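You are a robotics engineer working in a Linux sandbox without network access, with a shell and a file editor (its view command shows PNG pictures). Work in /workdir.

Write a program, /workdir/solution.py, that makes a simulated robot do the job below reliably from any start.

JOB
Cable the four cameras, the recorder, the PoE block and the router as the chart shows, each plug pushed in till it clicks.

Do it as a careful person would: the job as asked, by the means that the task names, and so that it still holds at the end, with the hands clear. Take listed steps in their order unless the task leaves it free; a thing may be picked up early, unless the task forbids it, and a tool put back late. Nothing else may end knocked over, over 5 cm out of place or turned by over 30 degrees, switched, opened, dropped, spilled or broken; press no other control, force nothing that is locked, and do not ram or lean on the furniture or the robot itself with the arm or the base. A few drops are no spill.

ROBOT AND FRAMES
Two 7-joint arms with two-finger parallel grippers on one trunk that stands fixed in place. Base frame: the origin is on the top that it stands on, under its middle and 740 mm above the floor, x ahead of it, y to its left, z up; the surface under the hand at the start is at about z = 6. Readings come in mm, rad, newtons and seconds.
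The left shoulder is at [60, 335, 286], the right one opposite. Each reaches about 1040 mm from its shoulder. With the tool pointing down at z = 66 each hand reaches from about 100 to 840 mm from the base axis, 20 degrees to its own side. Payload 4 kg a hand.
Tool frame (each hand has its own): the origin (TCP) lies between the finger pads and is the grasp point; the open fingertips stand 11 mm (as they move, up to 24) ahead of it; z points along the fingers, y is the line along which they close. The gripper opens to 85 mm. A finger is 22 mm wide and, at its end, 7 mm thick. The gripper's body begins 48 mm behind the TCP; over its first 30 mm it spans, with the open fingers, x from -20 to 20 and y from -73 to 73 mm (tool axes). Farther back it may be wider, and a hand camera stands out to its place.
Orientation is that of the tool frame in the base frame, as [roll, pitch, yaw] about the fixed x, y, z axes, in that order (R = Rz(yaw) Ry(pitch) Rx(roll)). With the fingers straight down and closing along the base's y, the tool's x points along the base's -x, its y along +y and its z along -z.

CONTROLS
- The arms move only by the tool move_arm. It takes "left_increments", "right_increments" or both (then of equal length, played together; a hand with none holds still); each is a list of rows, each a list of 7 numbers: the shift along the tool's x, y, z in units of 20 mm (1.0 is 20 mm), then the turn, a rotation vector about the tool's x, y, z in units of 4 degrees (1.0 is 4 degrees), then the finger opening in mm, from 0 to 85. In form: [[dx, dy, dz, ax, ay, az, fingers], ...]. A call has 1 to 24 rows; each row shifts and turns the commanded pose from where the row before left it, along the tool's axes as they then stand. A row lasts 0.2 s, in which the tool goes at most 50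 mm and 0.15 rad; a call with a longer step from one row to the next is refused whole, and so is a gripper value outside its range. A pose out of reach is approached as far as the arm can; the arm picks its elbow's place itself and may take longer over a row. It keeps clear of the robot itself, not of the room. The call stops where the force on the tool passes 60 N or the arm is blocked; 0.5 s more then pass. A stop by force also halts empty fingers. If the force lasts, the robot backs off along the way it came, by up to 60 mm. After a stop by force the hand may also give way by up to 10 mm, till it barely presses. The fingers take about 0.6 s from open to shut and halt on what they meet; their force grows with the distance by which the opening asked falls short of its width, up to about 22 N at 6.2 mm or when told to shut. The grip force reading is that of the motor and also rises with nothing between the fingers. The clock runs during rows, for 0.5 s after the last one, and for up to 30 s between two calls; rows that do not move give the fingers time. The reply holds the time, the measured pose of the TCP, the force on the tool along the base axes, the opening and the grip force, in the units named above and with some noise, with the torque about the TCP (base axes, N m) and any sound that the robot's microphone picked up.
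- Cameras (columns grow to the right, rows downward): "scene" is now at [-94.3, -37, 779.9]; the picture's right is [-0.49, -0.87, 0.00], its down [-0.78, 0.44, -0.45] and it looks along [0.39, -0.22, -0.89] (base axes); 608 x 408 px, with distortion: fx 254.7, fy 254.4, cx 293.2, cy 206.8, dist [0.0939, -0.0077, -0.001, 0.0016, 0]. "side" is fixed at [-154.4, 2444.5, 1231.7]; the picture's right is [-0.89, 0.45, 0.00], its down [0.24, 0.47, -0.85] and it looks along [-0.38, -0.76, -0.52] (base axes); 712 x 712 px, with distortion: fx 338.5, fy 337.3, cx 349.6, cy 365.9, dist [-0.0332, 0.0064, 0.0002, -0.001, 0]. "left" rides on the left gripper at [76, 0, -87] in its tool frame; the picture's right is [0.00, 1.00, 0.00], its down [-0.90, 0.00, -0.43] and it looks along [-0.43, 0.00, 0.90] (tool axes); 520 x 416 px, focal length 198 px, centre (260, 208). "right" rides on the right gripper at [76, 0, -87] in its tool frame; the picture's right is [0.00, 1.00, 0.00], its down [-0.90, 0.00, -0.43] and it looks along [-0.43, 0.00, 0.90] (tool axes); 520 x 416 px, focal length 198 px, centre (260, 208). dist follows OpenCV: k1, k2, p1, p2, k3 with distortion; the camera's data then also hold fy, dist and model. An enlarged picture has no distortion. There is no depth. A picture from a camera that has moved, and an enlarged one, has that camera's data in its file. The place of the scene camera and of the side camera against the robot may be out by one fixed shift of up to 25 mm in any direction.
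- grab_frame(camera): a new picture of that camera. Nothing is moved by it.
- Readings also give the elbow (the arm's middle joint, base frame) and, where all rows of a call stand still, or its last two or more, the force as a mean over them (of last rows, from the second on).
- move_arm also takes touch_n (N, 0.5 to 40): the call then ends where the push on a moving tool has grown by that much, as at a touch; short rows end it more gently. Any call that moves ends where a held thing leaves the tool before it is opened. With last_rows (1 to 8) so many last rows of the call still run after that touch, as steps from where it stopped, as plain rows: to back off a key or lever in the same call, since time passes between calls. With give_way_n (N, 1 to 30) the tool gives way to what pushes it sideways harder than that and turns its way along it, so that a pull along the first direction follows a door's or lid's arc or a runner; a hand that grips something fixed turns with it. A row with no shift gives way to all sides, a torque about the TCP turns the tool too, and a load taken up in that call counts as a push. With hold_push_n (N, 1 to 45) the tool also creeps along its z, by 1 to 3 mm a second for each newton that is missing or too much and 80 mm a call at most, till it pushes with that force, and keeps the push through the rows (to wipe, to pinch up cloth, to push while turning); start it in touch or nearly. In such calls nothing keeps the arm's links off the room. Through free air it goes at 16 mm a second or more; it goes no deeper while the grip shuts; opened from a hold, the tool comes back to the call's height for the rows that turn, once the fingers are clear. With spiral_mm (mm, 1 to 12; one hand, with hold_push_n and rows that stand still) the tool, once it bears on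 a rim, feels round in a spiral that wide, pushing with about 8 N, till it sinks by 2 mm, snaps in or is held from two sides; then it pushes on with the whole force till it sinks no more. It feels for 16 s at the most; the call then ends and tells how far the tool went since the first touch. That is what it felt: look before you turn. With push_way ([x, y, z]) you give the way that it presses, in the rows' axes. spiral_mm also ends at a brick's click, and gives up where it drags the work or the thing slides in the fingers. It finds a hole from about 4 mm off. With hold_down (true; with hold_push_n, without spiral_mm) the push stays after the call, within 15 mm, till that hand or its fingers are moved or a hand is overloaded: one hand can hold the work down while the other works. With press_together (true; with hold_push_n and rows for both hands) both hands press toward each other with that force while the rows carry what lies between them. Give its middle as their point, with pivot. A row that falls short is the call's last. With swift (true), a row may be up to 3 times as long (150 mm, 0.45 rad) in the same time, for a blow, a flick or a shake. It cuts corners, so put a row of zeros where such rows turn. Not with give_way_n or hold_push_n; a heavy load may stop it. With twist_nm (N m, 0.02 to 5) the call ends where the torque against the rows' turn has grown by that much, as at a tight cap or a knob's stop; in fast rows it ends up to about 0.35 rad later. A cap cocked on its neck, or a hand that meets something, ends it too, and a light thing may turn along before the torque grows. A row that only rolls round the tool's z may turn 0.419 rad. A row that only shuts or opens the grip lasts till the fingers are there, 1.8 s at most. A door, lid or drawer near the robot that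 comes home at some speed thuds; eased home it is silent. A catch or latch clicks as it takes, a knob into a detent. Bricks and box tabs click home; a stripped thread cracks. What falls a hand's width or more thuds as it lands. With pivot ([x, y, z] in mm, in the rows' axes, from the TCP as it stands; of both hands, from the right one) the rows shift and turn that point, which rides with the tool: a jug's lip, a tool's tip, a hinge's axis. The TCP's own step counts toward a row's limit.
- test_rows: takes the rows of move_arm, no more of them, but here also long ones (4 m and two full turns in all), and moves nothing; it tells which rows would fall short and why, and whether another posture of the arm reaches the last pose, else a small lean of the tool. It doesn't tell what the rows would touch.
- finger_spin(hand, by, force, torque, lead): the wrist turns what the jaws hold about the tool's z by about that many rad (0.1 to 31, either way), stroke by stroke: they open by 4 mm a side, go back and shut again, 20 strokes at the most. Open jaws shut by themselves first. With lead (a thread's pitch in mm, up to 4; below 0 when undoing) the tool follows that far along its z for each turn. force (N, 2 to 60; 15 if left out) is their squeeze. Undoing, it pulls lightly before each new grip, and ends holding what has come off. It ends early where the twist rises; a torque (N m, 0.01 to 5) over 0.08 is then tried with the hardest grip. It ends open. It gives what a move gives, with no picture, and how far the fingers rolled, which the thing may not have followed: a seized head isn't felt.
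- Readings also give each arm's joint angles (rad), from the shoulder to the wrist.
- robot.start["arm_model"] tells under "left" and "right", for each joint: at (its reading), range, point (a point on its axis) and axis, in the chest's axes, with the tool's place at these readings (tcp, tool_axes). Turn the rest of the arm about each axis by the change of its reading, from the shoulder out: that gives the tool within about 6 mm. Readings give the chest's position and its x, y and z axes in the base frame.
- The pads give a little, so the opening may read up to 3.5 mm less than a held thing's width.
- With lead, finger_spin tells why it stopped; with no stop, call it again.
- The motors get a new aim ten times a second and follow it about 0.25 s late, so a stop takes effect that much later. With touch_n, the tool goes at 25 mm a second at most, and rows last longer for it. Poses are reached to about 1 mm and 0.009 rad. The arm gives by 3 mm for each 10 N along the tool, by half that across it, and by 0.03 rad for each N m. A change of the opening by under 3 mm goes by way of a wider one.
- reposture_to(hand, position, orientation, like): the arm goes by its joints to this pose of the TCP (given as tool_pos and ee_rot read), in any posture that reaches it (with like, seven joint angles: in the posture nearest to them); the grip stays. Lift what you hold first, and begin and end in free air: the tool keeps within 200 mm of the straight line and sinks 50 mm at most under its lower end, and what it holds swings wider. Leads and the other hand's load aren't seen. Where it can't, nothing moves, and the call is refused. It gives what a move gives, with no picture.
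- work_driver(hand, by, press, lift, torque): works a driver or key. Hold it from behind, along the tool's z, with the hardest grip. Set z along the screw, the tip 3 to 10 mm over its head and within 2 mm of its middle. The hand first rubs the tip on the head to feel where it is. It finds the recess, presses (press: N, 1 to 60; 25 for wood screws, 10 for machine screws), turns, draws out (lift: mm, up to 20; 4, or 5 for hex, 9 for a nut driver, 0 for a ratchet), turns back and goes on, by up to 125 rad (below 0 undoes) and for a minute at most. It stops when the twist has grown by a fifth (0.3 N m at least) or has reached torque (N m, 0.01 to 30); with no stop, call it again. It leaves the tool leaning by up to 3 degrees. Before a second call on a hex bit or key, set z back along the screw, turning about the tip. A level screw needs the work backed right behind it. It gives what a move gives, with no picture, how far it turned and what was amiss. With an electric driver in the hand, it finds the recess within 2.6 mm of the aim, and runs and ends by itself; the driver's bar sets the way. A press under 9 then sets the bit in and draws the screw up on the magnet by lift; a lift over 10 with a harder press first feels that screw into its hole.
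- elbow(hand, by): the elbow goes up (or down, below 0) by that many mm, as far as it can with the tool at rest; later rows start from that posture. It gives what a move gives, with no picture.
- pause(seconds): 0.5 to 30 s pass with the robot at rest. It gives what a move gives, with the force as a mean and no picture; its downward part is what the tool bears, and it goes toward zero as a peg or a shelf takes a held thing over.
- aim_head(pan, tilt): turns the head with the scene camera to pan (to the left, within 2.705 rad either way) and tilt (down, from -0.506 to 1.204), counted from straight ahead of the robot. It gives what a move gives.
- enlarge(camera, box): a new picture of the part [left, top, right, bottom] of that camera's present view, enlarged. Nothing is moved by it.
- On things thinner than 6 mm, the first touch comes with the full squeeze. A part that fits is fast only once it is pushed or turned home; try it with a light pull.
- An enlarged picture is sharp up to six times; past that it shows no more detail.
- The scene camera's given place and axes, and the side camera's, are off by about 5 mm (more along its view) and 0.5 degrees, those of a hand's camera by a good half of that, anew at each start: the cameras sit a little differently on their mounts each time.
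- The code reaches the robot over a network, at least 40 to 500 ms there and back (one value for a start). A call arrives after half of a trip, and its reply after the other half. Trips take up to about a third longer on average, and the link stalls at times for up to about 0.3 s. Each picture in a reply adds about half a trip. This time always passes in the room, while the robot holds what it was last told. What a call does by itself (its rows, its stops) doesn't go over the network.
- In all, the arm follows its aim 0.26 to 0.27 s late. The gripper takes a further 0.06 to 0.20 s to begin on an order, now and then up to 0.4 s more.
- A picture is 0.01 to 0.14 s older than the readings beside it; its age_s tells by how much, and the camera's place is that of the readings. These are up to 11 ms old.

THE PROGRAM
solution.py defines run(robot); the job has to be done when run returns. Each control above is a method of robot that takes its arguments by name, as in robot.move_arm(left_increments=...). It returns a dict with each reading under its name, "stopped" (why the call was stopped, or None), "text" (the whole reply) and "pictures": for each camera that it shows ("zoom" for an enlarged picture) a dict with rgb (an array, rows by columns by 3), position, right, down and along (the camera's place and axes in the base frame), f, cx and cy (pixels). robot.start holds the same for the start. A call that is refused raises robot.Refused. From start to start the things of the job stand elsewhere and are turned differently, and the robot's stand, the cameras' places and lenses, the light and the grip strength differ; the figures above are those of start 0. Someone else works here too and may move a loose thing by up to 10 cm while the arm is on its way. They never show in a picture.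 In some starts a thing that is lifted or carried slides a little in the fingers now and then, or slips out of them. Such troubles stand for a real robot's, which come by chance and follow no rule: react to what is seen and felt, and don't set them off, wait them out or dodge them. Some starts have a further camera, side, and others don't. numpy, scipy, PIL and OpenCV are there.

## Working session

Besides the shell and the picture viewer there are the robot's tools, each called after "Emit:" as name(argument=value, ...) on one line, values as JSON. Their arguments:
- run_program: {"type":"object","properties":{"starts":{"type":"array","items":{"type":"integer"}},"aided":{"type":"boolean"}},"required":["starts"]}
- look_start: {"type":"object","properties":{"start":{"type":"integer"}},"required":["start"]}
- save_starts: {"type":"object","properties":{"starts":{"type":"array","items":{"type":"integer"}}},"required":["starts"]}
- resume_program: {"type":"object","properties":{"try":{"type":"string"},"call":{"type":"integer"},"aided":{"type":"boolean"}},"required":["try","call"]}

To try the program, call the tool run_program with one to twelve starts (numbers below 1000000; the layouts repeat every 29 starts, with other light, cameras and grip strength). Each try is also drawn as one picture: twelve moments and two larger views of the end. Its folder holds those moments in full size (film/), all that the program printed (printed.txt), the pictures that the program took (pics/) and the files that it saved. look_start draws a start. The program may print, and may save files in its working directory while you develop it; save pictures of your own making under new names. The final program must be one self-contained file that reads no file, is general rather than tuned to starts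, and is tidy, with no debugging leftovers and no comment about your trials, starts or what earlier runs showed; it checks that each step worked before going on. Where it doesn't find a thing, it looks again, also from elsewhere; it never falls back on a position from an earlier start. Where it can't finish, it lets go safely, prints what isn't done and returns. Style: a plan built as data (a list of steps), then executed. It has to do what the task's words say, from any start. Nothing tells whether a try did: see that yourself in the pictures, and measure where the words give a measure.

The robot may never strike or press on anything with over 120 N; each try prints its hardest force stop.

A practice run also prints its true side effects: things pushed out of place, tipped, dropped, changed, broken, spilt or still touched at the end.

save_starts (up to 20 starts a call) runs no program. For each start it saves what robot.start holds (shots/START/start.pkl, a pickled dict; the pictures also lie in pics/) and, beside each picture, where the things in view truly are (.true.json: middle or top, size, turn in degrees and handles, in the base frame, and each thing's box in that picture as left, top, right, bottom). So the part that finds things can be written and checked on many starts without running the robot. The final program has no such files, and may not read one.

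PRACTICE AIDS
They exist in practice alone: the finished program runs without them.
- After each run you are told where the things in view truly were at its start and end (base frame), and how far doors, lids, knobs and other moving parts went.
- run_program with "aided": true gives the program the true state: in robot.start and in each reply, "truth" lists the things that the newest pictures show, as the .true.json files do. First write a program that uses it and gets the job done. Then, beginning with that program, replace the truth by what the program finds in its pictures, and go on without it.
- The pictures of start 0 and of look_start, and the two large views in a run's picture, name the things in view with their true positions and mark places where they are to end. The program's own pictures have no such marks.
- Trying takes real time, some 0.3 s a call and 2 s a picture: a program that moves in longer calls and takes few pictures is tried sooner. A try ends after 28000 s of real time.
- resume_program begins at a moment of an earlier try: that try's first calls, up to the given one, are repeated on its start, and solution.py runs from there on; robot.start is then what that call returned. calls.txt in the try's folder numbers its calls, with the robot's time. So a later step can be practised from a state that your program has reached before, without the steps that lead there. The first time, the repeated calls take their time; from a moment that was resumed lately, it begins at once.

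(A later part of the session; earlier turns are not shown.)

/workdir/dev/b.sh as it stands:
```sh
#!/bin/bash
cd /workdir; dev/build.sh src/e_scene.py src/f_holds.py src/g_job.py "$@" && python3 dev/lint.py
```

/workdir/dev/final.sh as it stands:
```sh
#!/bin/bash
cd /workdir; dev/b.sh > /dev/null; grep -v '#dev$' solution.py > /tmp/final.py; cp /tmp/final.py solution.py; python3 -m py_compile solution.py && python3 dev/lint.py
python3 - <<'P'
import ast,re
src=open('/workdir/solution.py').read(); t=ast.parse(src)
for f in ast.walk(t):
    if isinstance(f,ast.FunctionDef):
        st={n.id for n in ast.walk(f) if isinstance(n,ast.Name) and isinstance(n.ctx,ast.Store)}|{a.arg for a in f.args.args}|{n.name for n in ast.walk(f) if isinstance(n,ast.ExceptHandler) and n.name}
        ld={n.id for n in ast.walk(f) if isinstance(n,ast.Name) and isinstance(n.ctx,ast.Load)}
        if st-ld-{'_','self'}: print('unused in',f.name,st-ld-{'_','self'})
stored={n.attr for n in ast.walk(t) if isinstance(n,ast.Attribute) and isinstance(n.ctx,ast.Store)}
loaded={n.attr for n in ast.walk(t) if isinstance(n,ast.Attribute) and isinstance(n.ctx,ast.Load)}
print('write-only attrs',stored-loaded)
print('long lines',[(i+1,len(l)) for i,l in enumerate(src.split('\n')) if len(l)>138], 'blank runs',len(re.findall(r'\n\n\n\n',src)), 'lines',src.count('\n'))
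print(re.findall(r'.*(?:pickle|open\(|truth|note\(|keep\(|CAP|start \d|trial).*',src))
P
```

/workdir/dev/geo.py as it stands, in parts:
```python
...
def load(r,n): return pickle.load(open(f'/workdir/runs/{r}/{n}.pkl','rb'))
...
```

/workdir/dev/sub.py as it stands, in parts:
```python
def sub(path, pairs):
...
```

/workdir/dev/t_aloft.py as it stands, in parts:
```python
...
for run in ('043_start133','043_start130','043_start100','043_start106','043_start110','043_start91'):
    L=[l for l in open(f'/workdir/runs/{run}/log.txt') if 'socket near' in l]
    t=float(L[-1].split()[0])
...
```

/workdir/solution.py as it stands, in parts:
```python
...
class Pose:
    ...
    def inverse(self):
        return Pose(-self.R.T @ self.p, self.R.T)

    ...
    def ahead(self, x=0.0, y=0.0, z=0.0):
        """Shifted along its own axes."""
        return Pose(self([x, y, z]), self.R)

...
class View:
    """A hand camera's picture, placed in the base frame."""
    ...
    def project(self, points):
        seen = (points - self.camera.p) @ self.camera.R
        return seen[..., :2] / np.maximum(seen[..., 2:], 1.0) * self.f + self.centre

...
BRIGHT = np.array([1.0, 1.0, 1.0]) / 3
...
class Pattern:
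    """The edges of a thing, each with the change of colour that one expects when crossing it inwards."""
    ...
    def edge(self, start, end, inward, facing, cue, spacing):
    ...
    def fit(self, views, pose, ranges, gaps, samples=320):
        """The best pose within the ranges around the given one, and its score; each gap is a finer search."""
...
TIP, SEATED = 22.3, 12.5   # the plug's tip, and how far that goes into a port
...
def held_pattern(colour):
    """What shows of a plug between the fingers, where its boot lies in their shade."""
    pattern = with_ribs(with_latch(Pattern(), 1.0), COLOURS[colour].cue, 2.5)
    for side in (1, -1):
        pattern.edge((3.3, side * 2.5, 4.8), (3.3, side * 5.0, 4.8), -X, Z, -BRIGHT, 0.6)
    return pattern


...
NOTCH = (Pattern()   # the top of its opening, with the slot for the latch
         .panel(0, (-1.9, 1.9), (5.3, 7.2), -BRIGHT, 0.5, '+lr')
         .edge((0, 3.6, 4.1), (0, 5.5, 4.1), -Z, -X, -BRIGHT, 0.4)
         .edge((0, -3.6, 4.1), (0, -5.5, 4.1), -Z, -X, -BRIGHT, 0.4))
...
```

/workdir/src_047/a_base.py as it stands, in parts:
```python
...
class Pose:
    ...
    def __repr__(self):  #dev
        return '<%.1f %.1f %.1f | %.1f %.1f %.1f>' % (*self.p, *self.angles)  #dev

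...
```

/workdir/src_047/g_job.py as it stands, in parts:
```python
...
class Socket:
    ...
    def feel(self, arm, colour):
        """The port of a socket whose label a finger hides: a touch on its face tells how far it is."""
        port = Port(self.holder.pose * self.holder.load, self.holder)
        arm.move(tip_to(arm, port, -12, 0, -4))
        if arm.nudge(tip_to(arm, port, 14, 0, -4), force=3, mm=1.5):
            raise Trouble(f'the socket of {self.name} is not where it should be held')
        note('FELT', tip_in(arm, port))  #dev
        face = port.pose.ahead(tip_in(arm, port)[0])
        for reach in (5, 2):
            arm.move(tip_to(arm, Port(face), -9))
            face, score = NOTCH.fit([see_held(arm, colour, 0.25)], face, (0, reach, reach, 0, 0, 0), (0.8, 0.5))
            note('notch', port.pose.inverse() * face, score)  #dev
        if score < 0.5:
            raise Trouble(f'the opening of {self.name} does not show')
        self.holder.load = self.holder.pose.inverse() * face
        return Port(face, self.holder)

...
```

View /workdir/v/b.png

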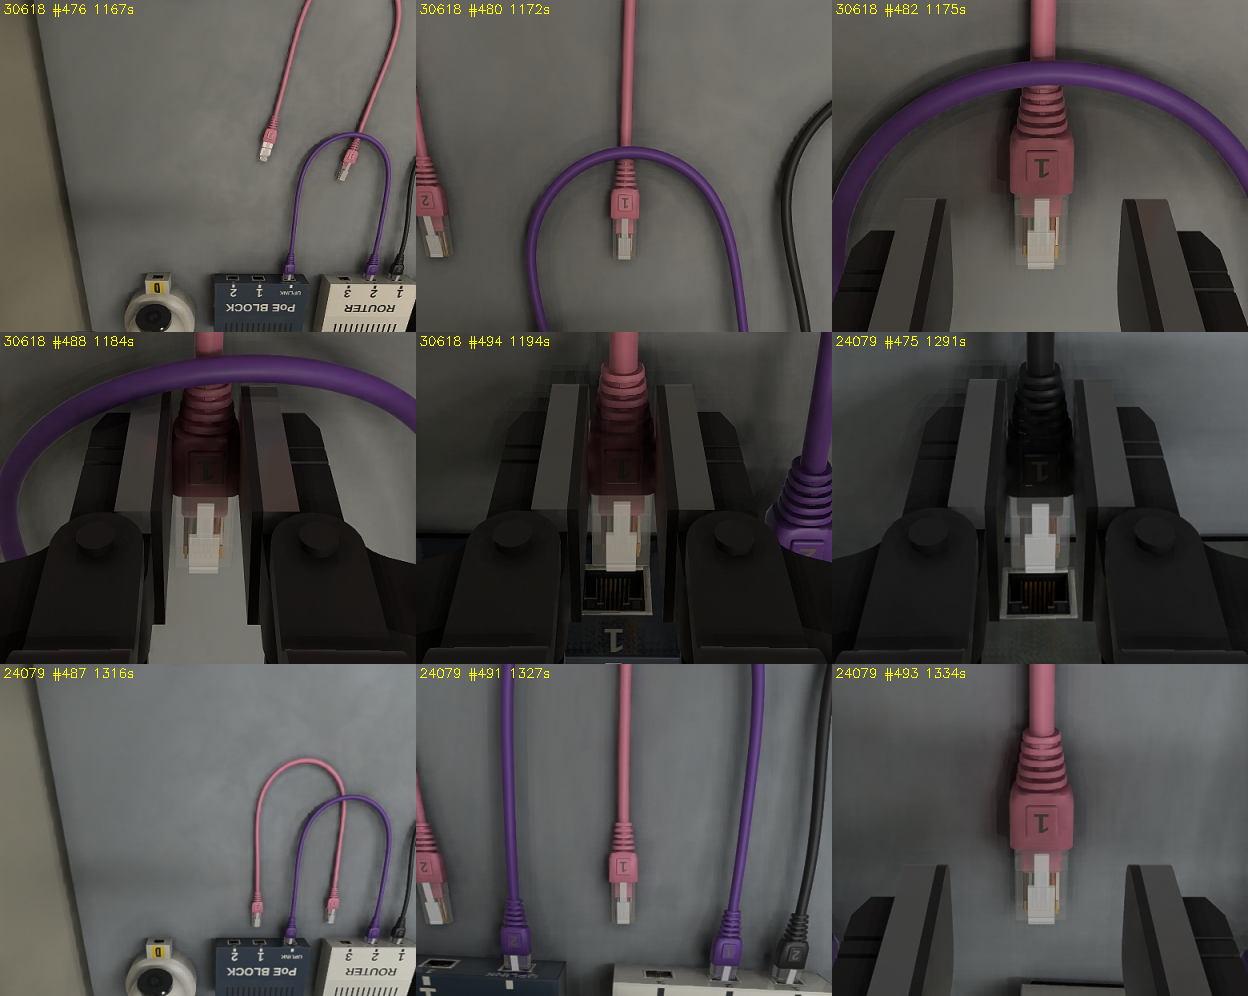

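View /workdir/v/a.png

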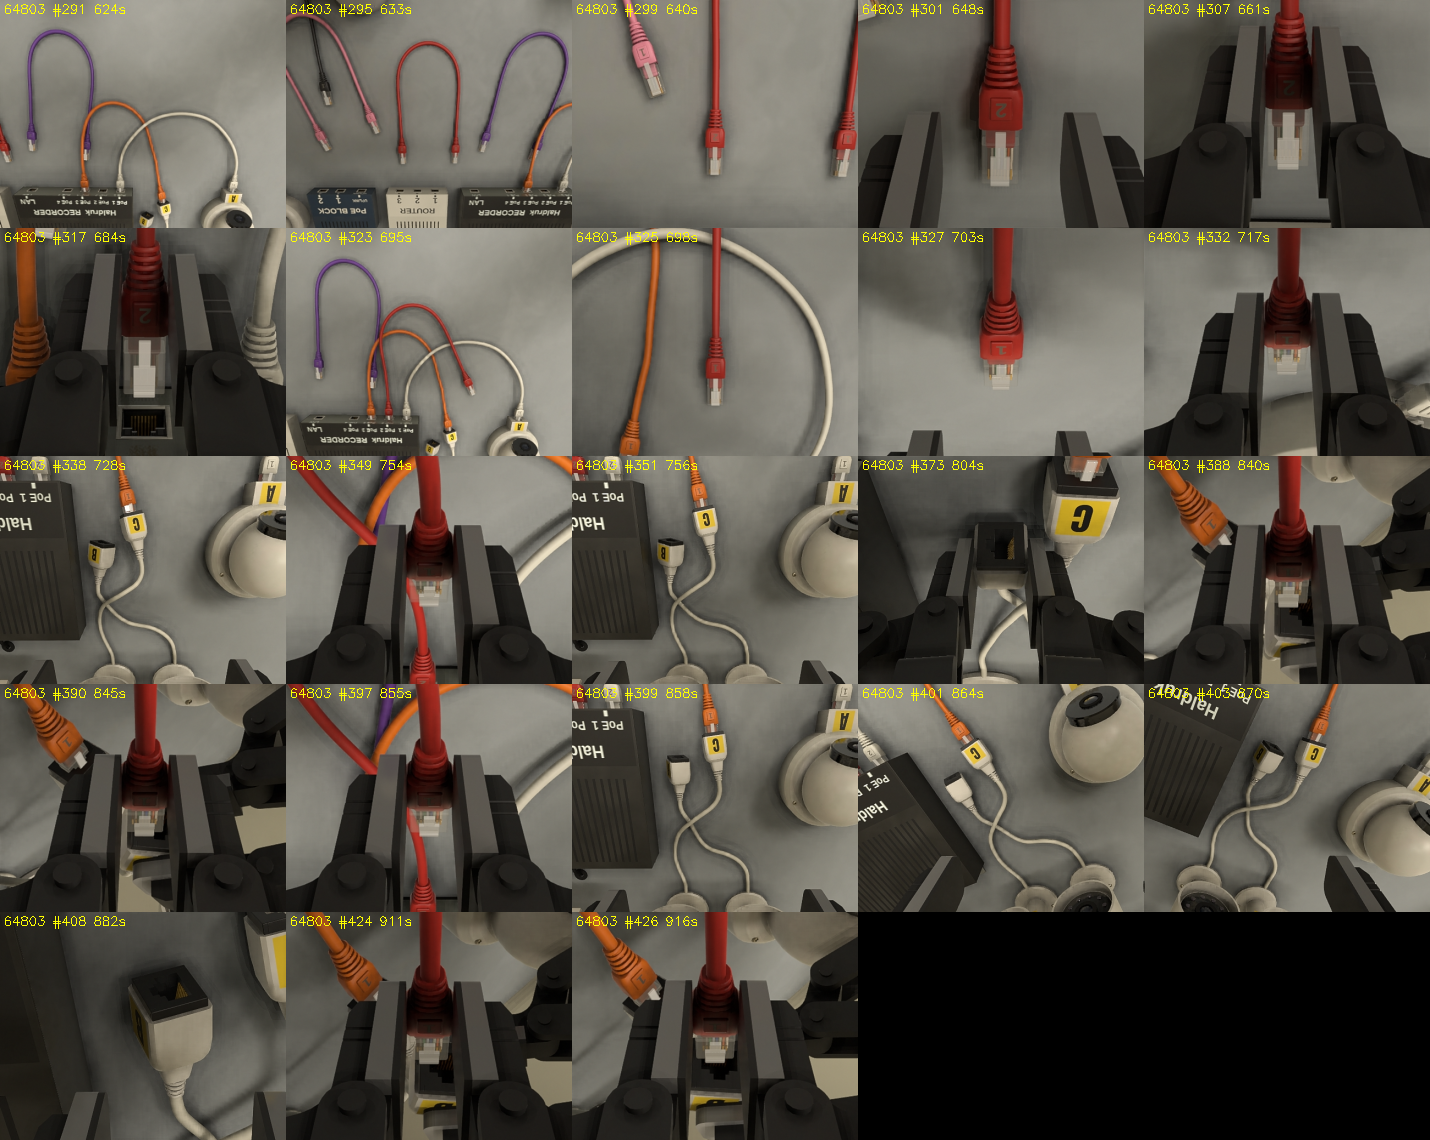

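```bash
cd /workdir && cat > dev/t_yaw.py <<'E'
exec(open('/workdir/solution.py').read())
import glob,pickle,json
Pose.__repr__=lambda s:'<%.1f %.1f %.1f | %.1f %.1f %.1f>'%(*s.p,*s.angles)
cases=[]
for d in sorted(glob.glob('runs/04[45]_start*')):
    L=open(d+'/log.txt').read().split('\n')
    for i,l in enumerate(L):
        if 'FELT' in l:
            for m in [x for x in L[i:i+9] if ' #' in x and 'held' in x][:2]:
                k=pickle.load(open(glob.glob(d+'/%03d_*.pkl'%int(re.search(r'#(\d+)',m)[1]))[0],'rb'))
                v=View(k['pic'],k['opening'],Pose(*k['corr']),k['shift']); cases.append((d[5:],v,v.tool*Pose(*k['load']))); load=Pose(*k['load'])
for f in sorted(glob.glob('runs/047_start64803/pics/[3-6]??_zoom.json')):
    c=json.load(open(f))
    if abs(c['right'][2])>0.3:
        c['rgb']=cv2.imread(f[:-4]+'png')[...,::-1].copy(); v=View(c,13)
        pl,s=held_pattern('red').fit([v],v.tool*load,(8,8,0,0,0,0),(1.5,0.7)); cases.append((f[-13:-10],v,pl))
FRONT=Pattern().edge((3,-8,10.6),(3,8,10.6),X,Z,BRIGHT,0.7)
ims=[]
for name,v,pl in cases:
    face=pl.ahead(TIP+9)
    a,s=NOTCH.fit([v],face,(0,5,5,0,0,0),(0.8,0.5))
    b,t=NOTCH.fit([v],face,(0,9,5,0,0,0),(0.8,0.5))
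    c,u=FRONT.fit([v],b,(3,0,0,0,0,25),(1.0,0.6))
    print(name,face.inverse()*a,round(s,2),face.inverse()*b,round(t,2),'yaw',b.inverse()*c,round(u,2))
    im=cv2.resize(v.rgb[...,::-1],None,fx=2,fy=2,interpolation=cv2.INTER_CUBIC); im=(255*(im/255)**0.55).astype(np.uint8)
    for P,q,col in((NOTCH,b,(0,255,0)),(FRONT,c,(255,0,255))):
        for p in v.project(q(P.points))[::2]: cv2.circle(im,tuple((p*2+.5).round().astype(int).tolist()),1,col,-1)
    m=(v.project(face([0,0,4]))*2).astype(int); im=cv2.resize(cv2.getRectSubPix(im,(400,340),(float(m[0]),float(m[1]))),None,fx=.55,fy=.55,interpolation=cv2.INTER_AREA); cv2.putText(im,name,(3,12),0,.4,(0,255,255)); ims.append(im)
ims+=[0*ims[0]]*(-len(ims)%6); cv2.imwrite('v/a.png',np.vstack([np.hstack(ims[i:i+6]) for i in range(0,len(ims),6)]))
E
python3 dev/t_yaw.py; python3 - <<'E'
import glob,cv2,numpy as np
ims=[]
for s in (30618,24079):
    fs=sorted(glob.glob(f'/workdir/runs/047_start{s}/pics/*.png'),key=lambda f:int(f.split('/')[-1].split('_')[0])); ims.append(cv2.imread(fs[-2])[::-1,::-1][:260])
cv2.imwrite('/workdir/v/b.png',np.hstack(ims))
E
```

```text
044_start75 <0.0 1.4 1.3 | 0.0 -0.0 0.0> 0.84 <0.0 1.4 1.3 | 0.0 -0.0 0.0> 0.84 yaw <-1.0 -0.0 -0.0 | 0.3 -0.0 0.0> 0.57
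044_start75 <0.0 0.4 -0.9 | 0.0 -0.0 0.0> 0.85 <0.0 0.4 -0.9 | 0.0 -0.0 0.0> 0.85 yaw <-0.8 0.1 0.0 | -2.3 0.0 0.0> 0.62
045_start129 <0.0 2.8 0.7 | 0.0 -0.0 0.0> 0.67 <0.0 2.8 0.8 | 0.0 -0.0 0.0> 0.67 yaw <-1.2 -0.2 -0.0 | 4.0 -0.0 0.0> 0.44
045_start129 <0.0 0.2 -0.0 | 0.0 -0.0 0.0> 0.82 <0.0 0.2 -0.0 | 0.0 -0.0 0.0> 0.82 yaw <-0.9 -0.3 -0.0 | 5.1 -0.0 0.0> 0.55
045_start188 <0.0 0.4 -0.0 | 0.0 -0.0 0.0> 0.8 <0.0 0.4 -0.0 | 0.0 -0.0 0.0> 0.8 yaw <-1.3 -0.3 -0.0 | 5.1 -0.0 0.0> 0.46
045_start188 <0.0 -0.1 0.1 | -0.0 0.0 0.0> 0.8 <0.0 -0.1 0.1 | -0.0 0.0 0.0> 0.8 yaw <-1.3 -0.4 -0.0 | 6.8 -0.0 0.0> 0.49
045_start191 <0.0 -1.2 -0.4 | -0.0 -0.0 -0.0> 0.81 <0.0 -1.2 -0.4 | -0.0 -0.0 -0.0> 0.81 yaw <-1.1 -0.3 0.0 | 6.3 0.0 -0.0> 0.59
045_start191 <0.0 -0.5 0.9 | -0.0 0.0 0.0> 0.81 <0.0 -0.5 0.9 | -0.0 0.0 0.0> 0.81 yaw <-1.2 -0.3 -0.0 | 6.1 -0.0 0.0> 0.58
045_start246 <0.0 0.3 -1.2 | 0.0 0.0 -0.0> 0.83 <0.0 0.3 -1.2 | 0.0 0.0 -0.0> 0.83 yaw <3.0 0.0 -0.0 | -0.4 -0.0 -0.0> 0.58
045_start246 <-0.0 -0.2 0.4 | 0.0 0.0 -0.0> 0.82 <-0.0 -0.2 0.4 | 0.0 0.0 -0.0> 0.82 yaw <-2.2 1.0 -0.0 | -18.6 -0.0 -0.0> 0.43
388 <-0.0 -4.4 -3.7 | 0.0 0.0 -0.0> 0.36 <-0.0 -4.4 -3.8 | 0.0 0.0 -0.0> 0.36 yaw <3.3 1.3 -0.0 | -25.0 -0.0 -0.0> 0.18
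390 <0.0 3.7 1.7 | 0.0 0.0 -0.0> 0.55 <0.0 3.7 1.7 | 0.0 0.0 -0.0> 0.55 yaw <-0.6 1.0 -0.0 | -19.7 -0.0 -0.0> 0.46
424 <-0.0 -4.5 -3.5 | 0.0 0.0 -0.0> 0.35 <-0.0 -4.5 -3.5 | 0.0 0.0 -0.0> 0.35 yaw <3.1 1.3 -0.0 | -25.0 -0.0 -0.0> 0.12
426 <-0.0 -4.1 2.6 | 0.0 0.0 -0.0> 0.38 <-0.0 -4.1 2.6 | 0.0 0.0 -0.0> 0.38 yaw <-2.4 1.3 -0.0 | -25.0 -0.0 -0.0> 0.22
448 <-0.0 -0.1 5.0 | 0.0 0.0 -0.0> 0.28 <-0.0 -0.1 5.0 | 0.0 0.0 -0.0> 0.28 yaw <3.2 0.9 -0.0 | -18.3 -0.0 -0.0> 0.39
450 <-0.0 -0.7 -0.4 | 0.0 0.0 -0.0> 0.82 <-0.0 -0.7 -0.4 | 0.0 0.0 -0.0> 0.82 yaw <-0.7 0.4 -0.0 | -7.2 -0.0 -0.0> 0.55
467 <-0.0 -0.5 1.4 | 0.0 0.0 -0.0> 0.83 <-0.0 -0.5 1.4 | 0.0 0.0 -0.0> 0.83 yaw <-0.6 0.7 -0.0 | -13.1 -0.0 -0.0> 0.52
469 <-0.0 -0.3 1.2 | 0.0 0.0 -0.0> 0.82 <-0.0 -0.3 1.2 | 0.0 0.0 -0.0> 0.82 yaw <-1.0 0.3 -0.0 | -6.5 -0.0 -0.0> 0.51
533 <0.0 1.0 3.9 | 0.0 0.0 -0.0> 0.45 <0.0 1.0 3.9 | 0.0 0.0 -0.0> 0.45 yaw <-0.6 0.4 -0.0 | -7.8 -0.0 -0.0> 0.3
535 <0.0 4.7 -4.1 | 0.0 0.0 -0.0> 0.45 <-0.0 -0.3 2.9 | 0.0 0.0 -0.0> 0.52 yaw <3.0 -0.3 0.0 | 6.7 0.0 -0.0> 0.24
626 <-0.0 -1.9 -0.6 | 0.0 0.0 -0.0> 0.58 <-0.0 -1.9 -0.6 | 0.0 0.0 -0.0> 0.58 yaw <2.2 0.2 -0.0 | -3.8 -0.0 -0.0> 0.16
628 <-0.0 -1.7 -0.6 | 0.0 0.0 -0.0> 0.57 <-0.0 -1.7 -0.6 | 0.0 0.0 -0.0> 0.57 yaw <2.0 0.4 -0.0 | -7.8 -0.0 -0.0> 0.16
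658 <-0.0 -1.7 -0.9 | 0.0 0.0 -0.0> 0.57 <-0.0 -1.7 -0.9 | 0.0 0.0 -0.0> 0.57 yaw <-2.8 -1.2 0.0 | 23.0 0.0 -0.0> 0.14
660 <-0.0 -1.6 -1.0 | 0.0 0.0 -0.0> 0.58 <-0.0 -1.6 -1.0 | 0.0 0.0 -0.0> 0.58 yaw <0.5 -0.2 0.0 | 4.6 0.0 -0.0> 0.15
```

View /workdir/v/a.png

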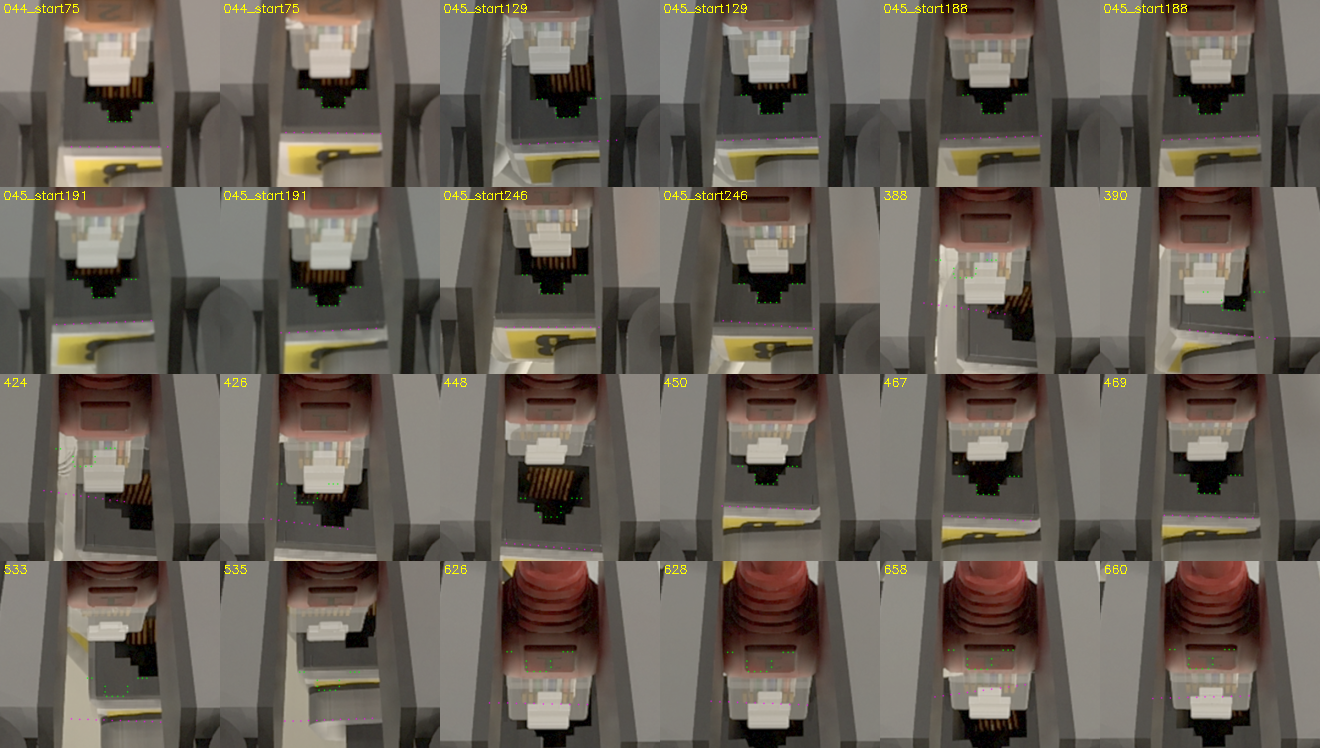

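View /workdir/v/b.png

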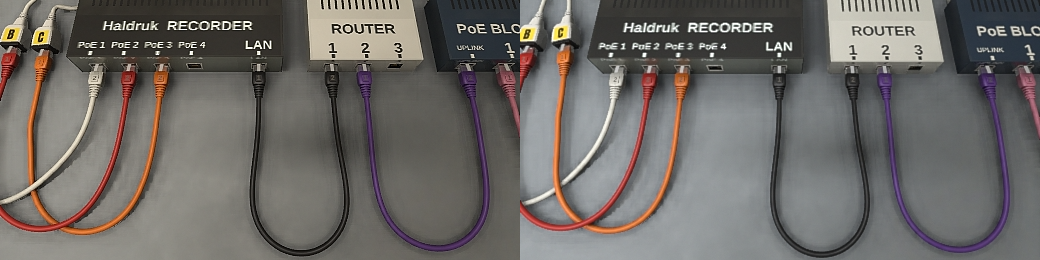

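```bash
cd /workdir && python3 - <<'E'
exec(open('dev/sub.py').read())
sub('src/g_job.py',[("for reach in (5, 2):","for reach in ((8, 5), (4, 4), (2, 2)):"),("(0, reach, reach, 0, 0, 0)","(0, *reach, 0, 0, 0)")])
E
dev/final.sh; diff solution.py dev/solution_047.py; cp solution.py dev/solution_048.py; python3 -c "
import random
r=random.SystemRandom(); ls=[3,4,10,12,13,14,15,16,18,19,24,28]; r.shuffle(ls); print([l+29*r.randrange(10,3000) for l in ls], ls)"
```

```text
undefined set()
unused defs set()
unknown self/arm attrs set()
unused globals set()
write-only attrs set()
long lines [(1188, 139), (1774, 141)] blank runs 0 lines 2299
[]
1791c1791
<         for reach in ((8, 5), (4, 4), (2, 2)):
---
>         for reach in (5, 2):
1793c1793
<             face, score = NOTCH.fit([see_held(arm, colour, 0.25)], face, (0, *reach, 0, 0, 0), (0.8, 0.5))
---
>             face, score = NOTCH.fit([see_held(arm, colour, 0.25)], face, (0, reach, reach, 0, 0, 0), (0.8, 0.5))
[65990, 35166, 19614, 85234, 44969, 971, 853, 69961, 31957, 68029, 14951, 42895] [15, 18, 10, 3, 19, 14, 12, 13, 28, 24, 16, 4]
```

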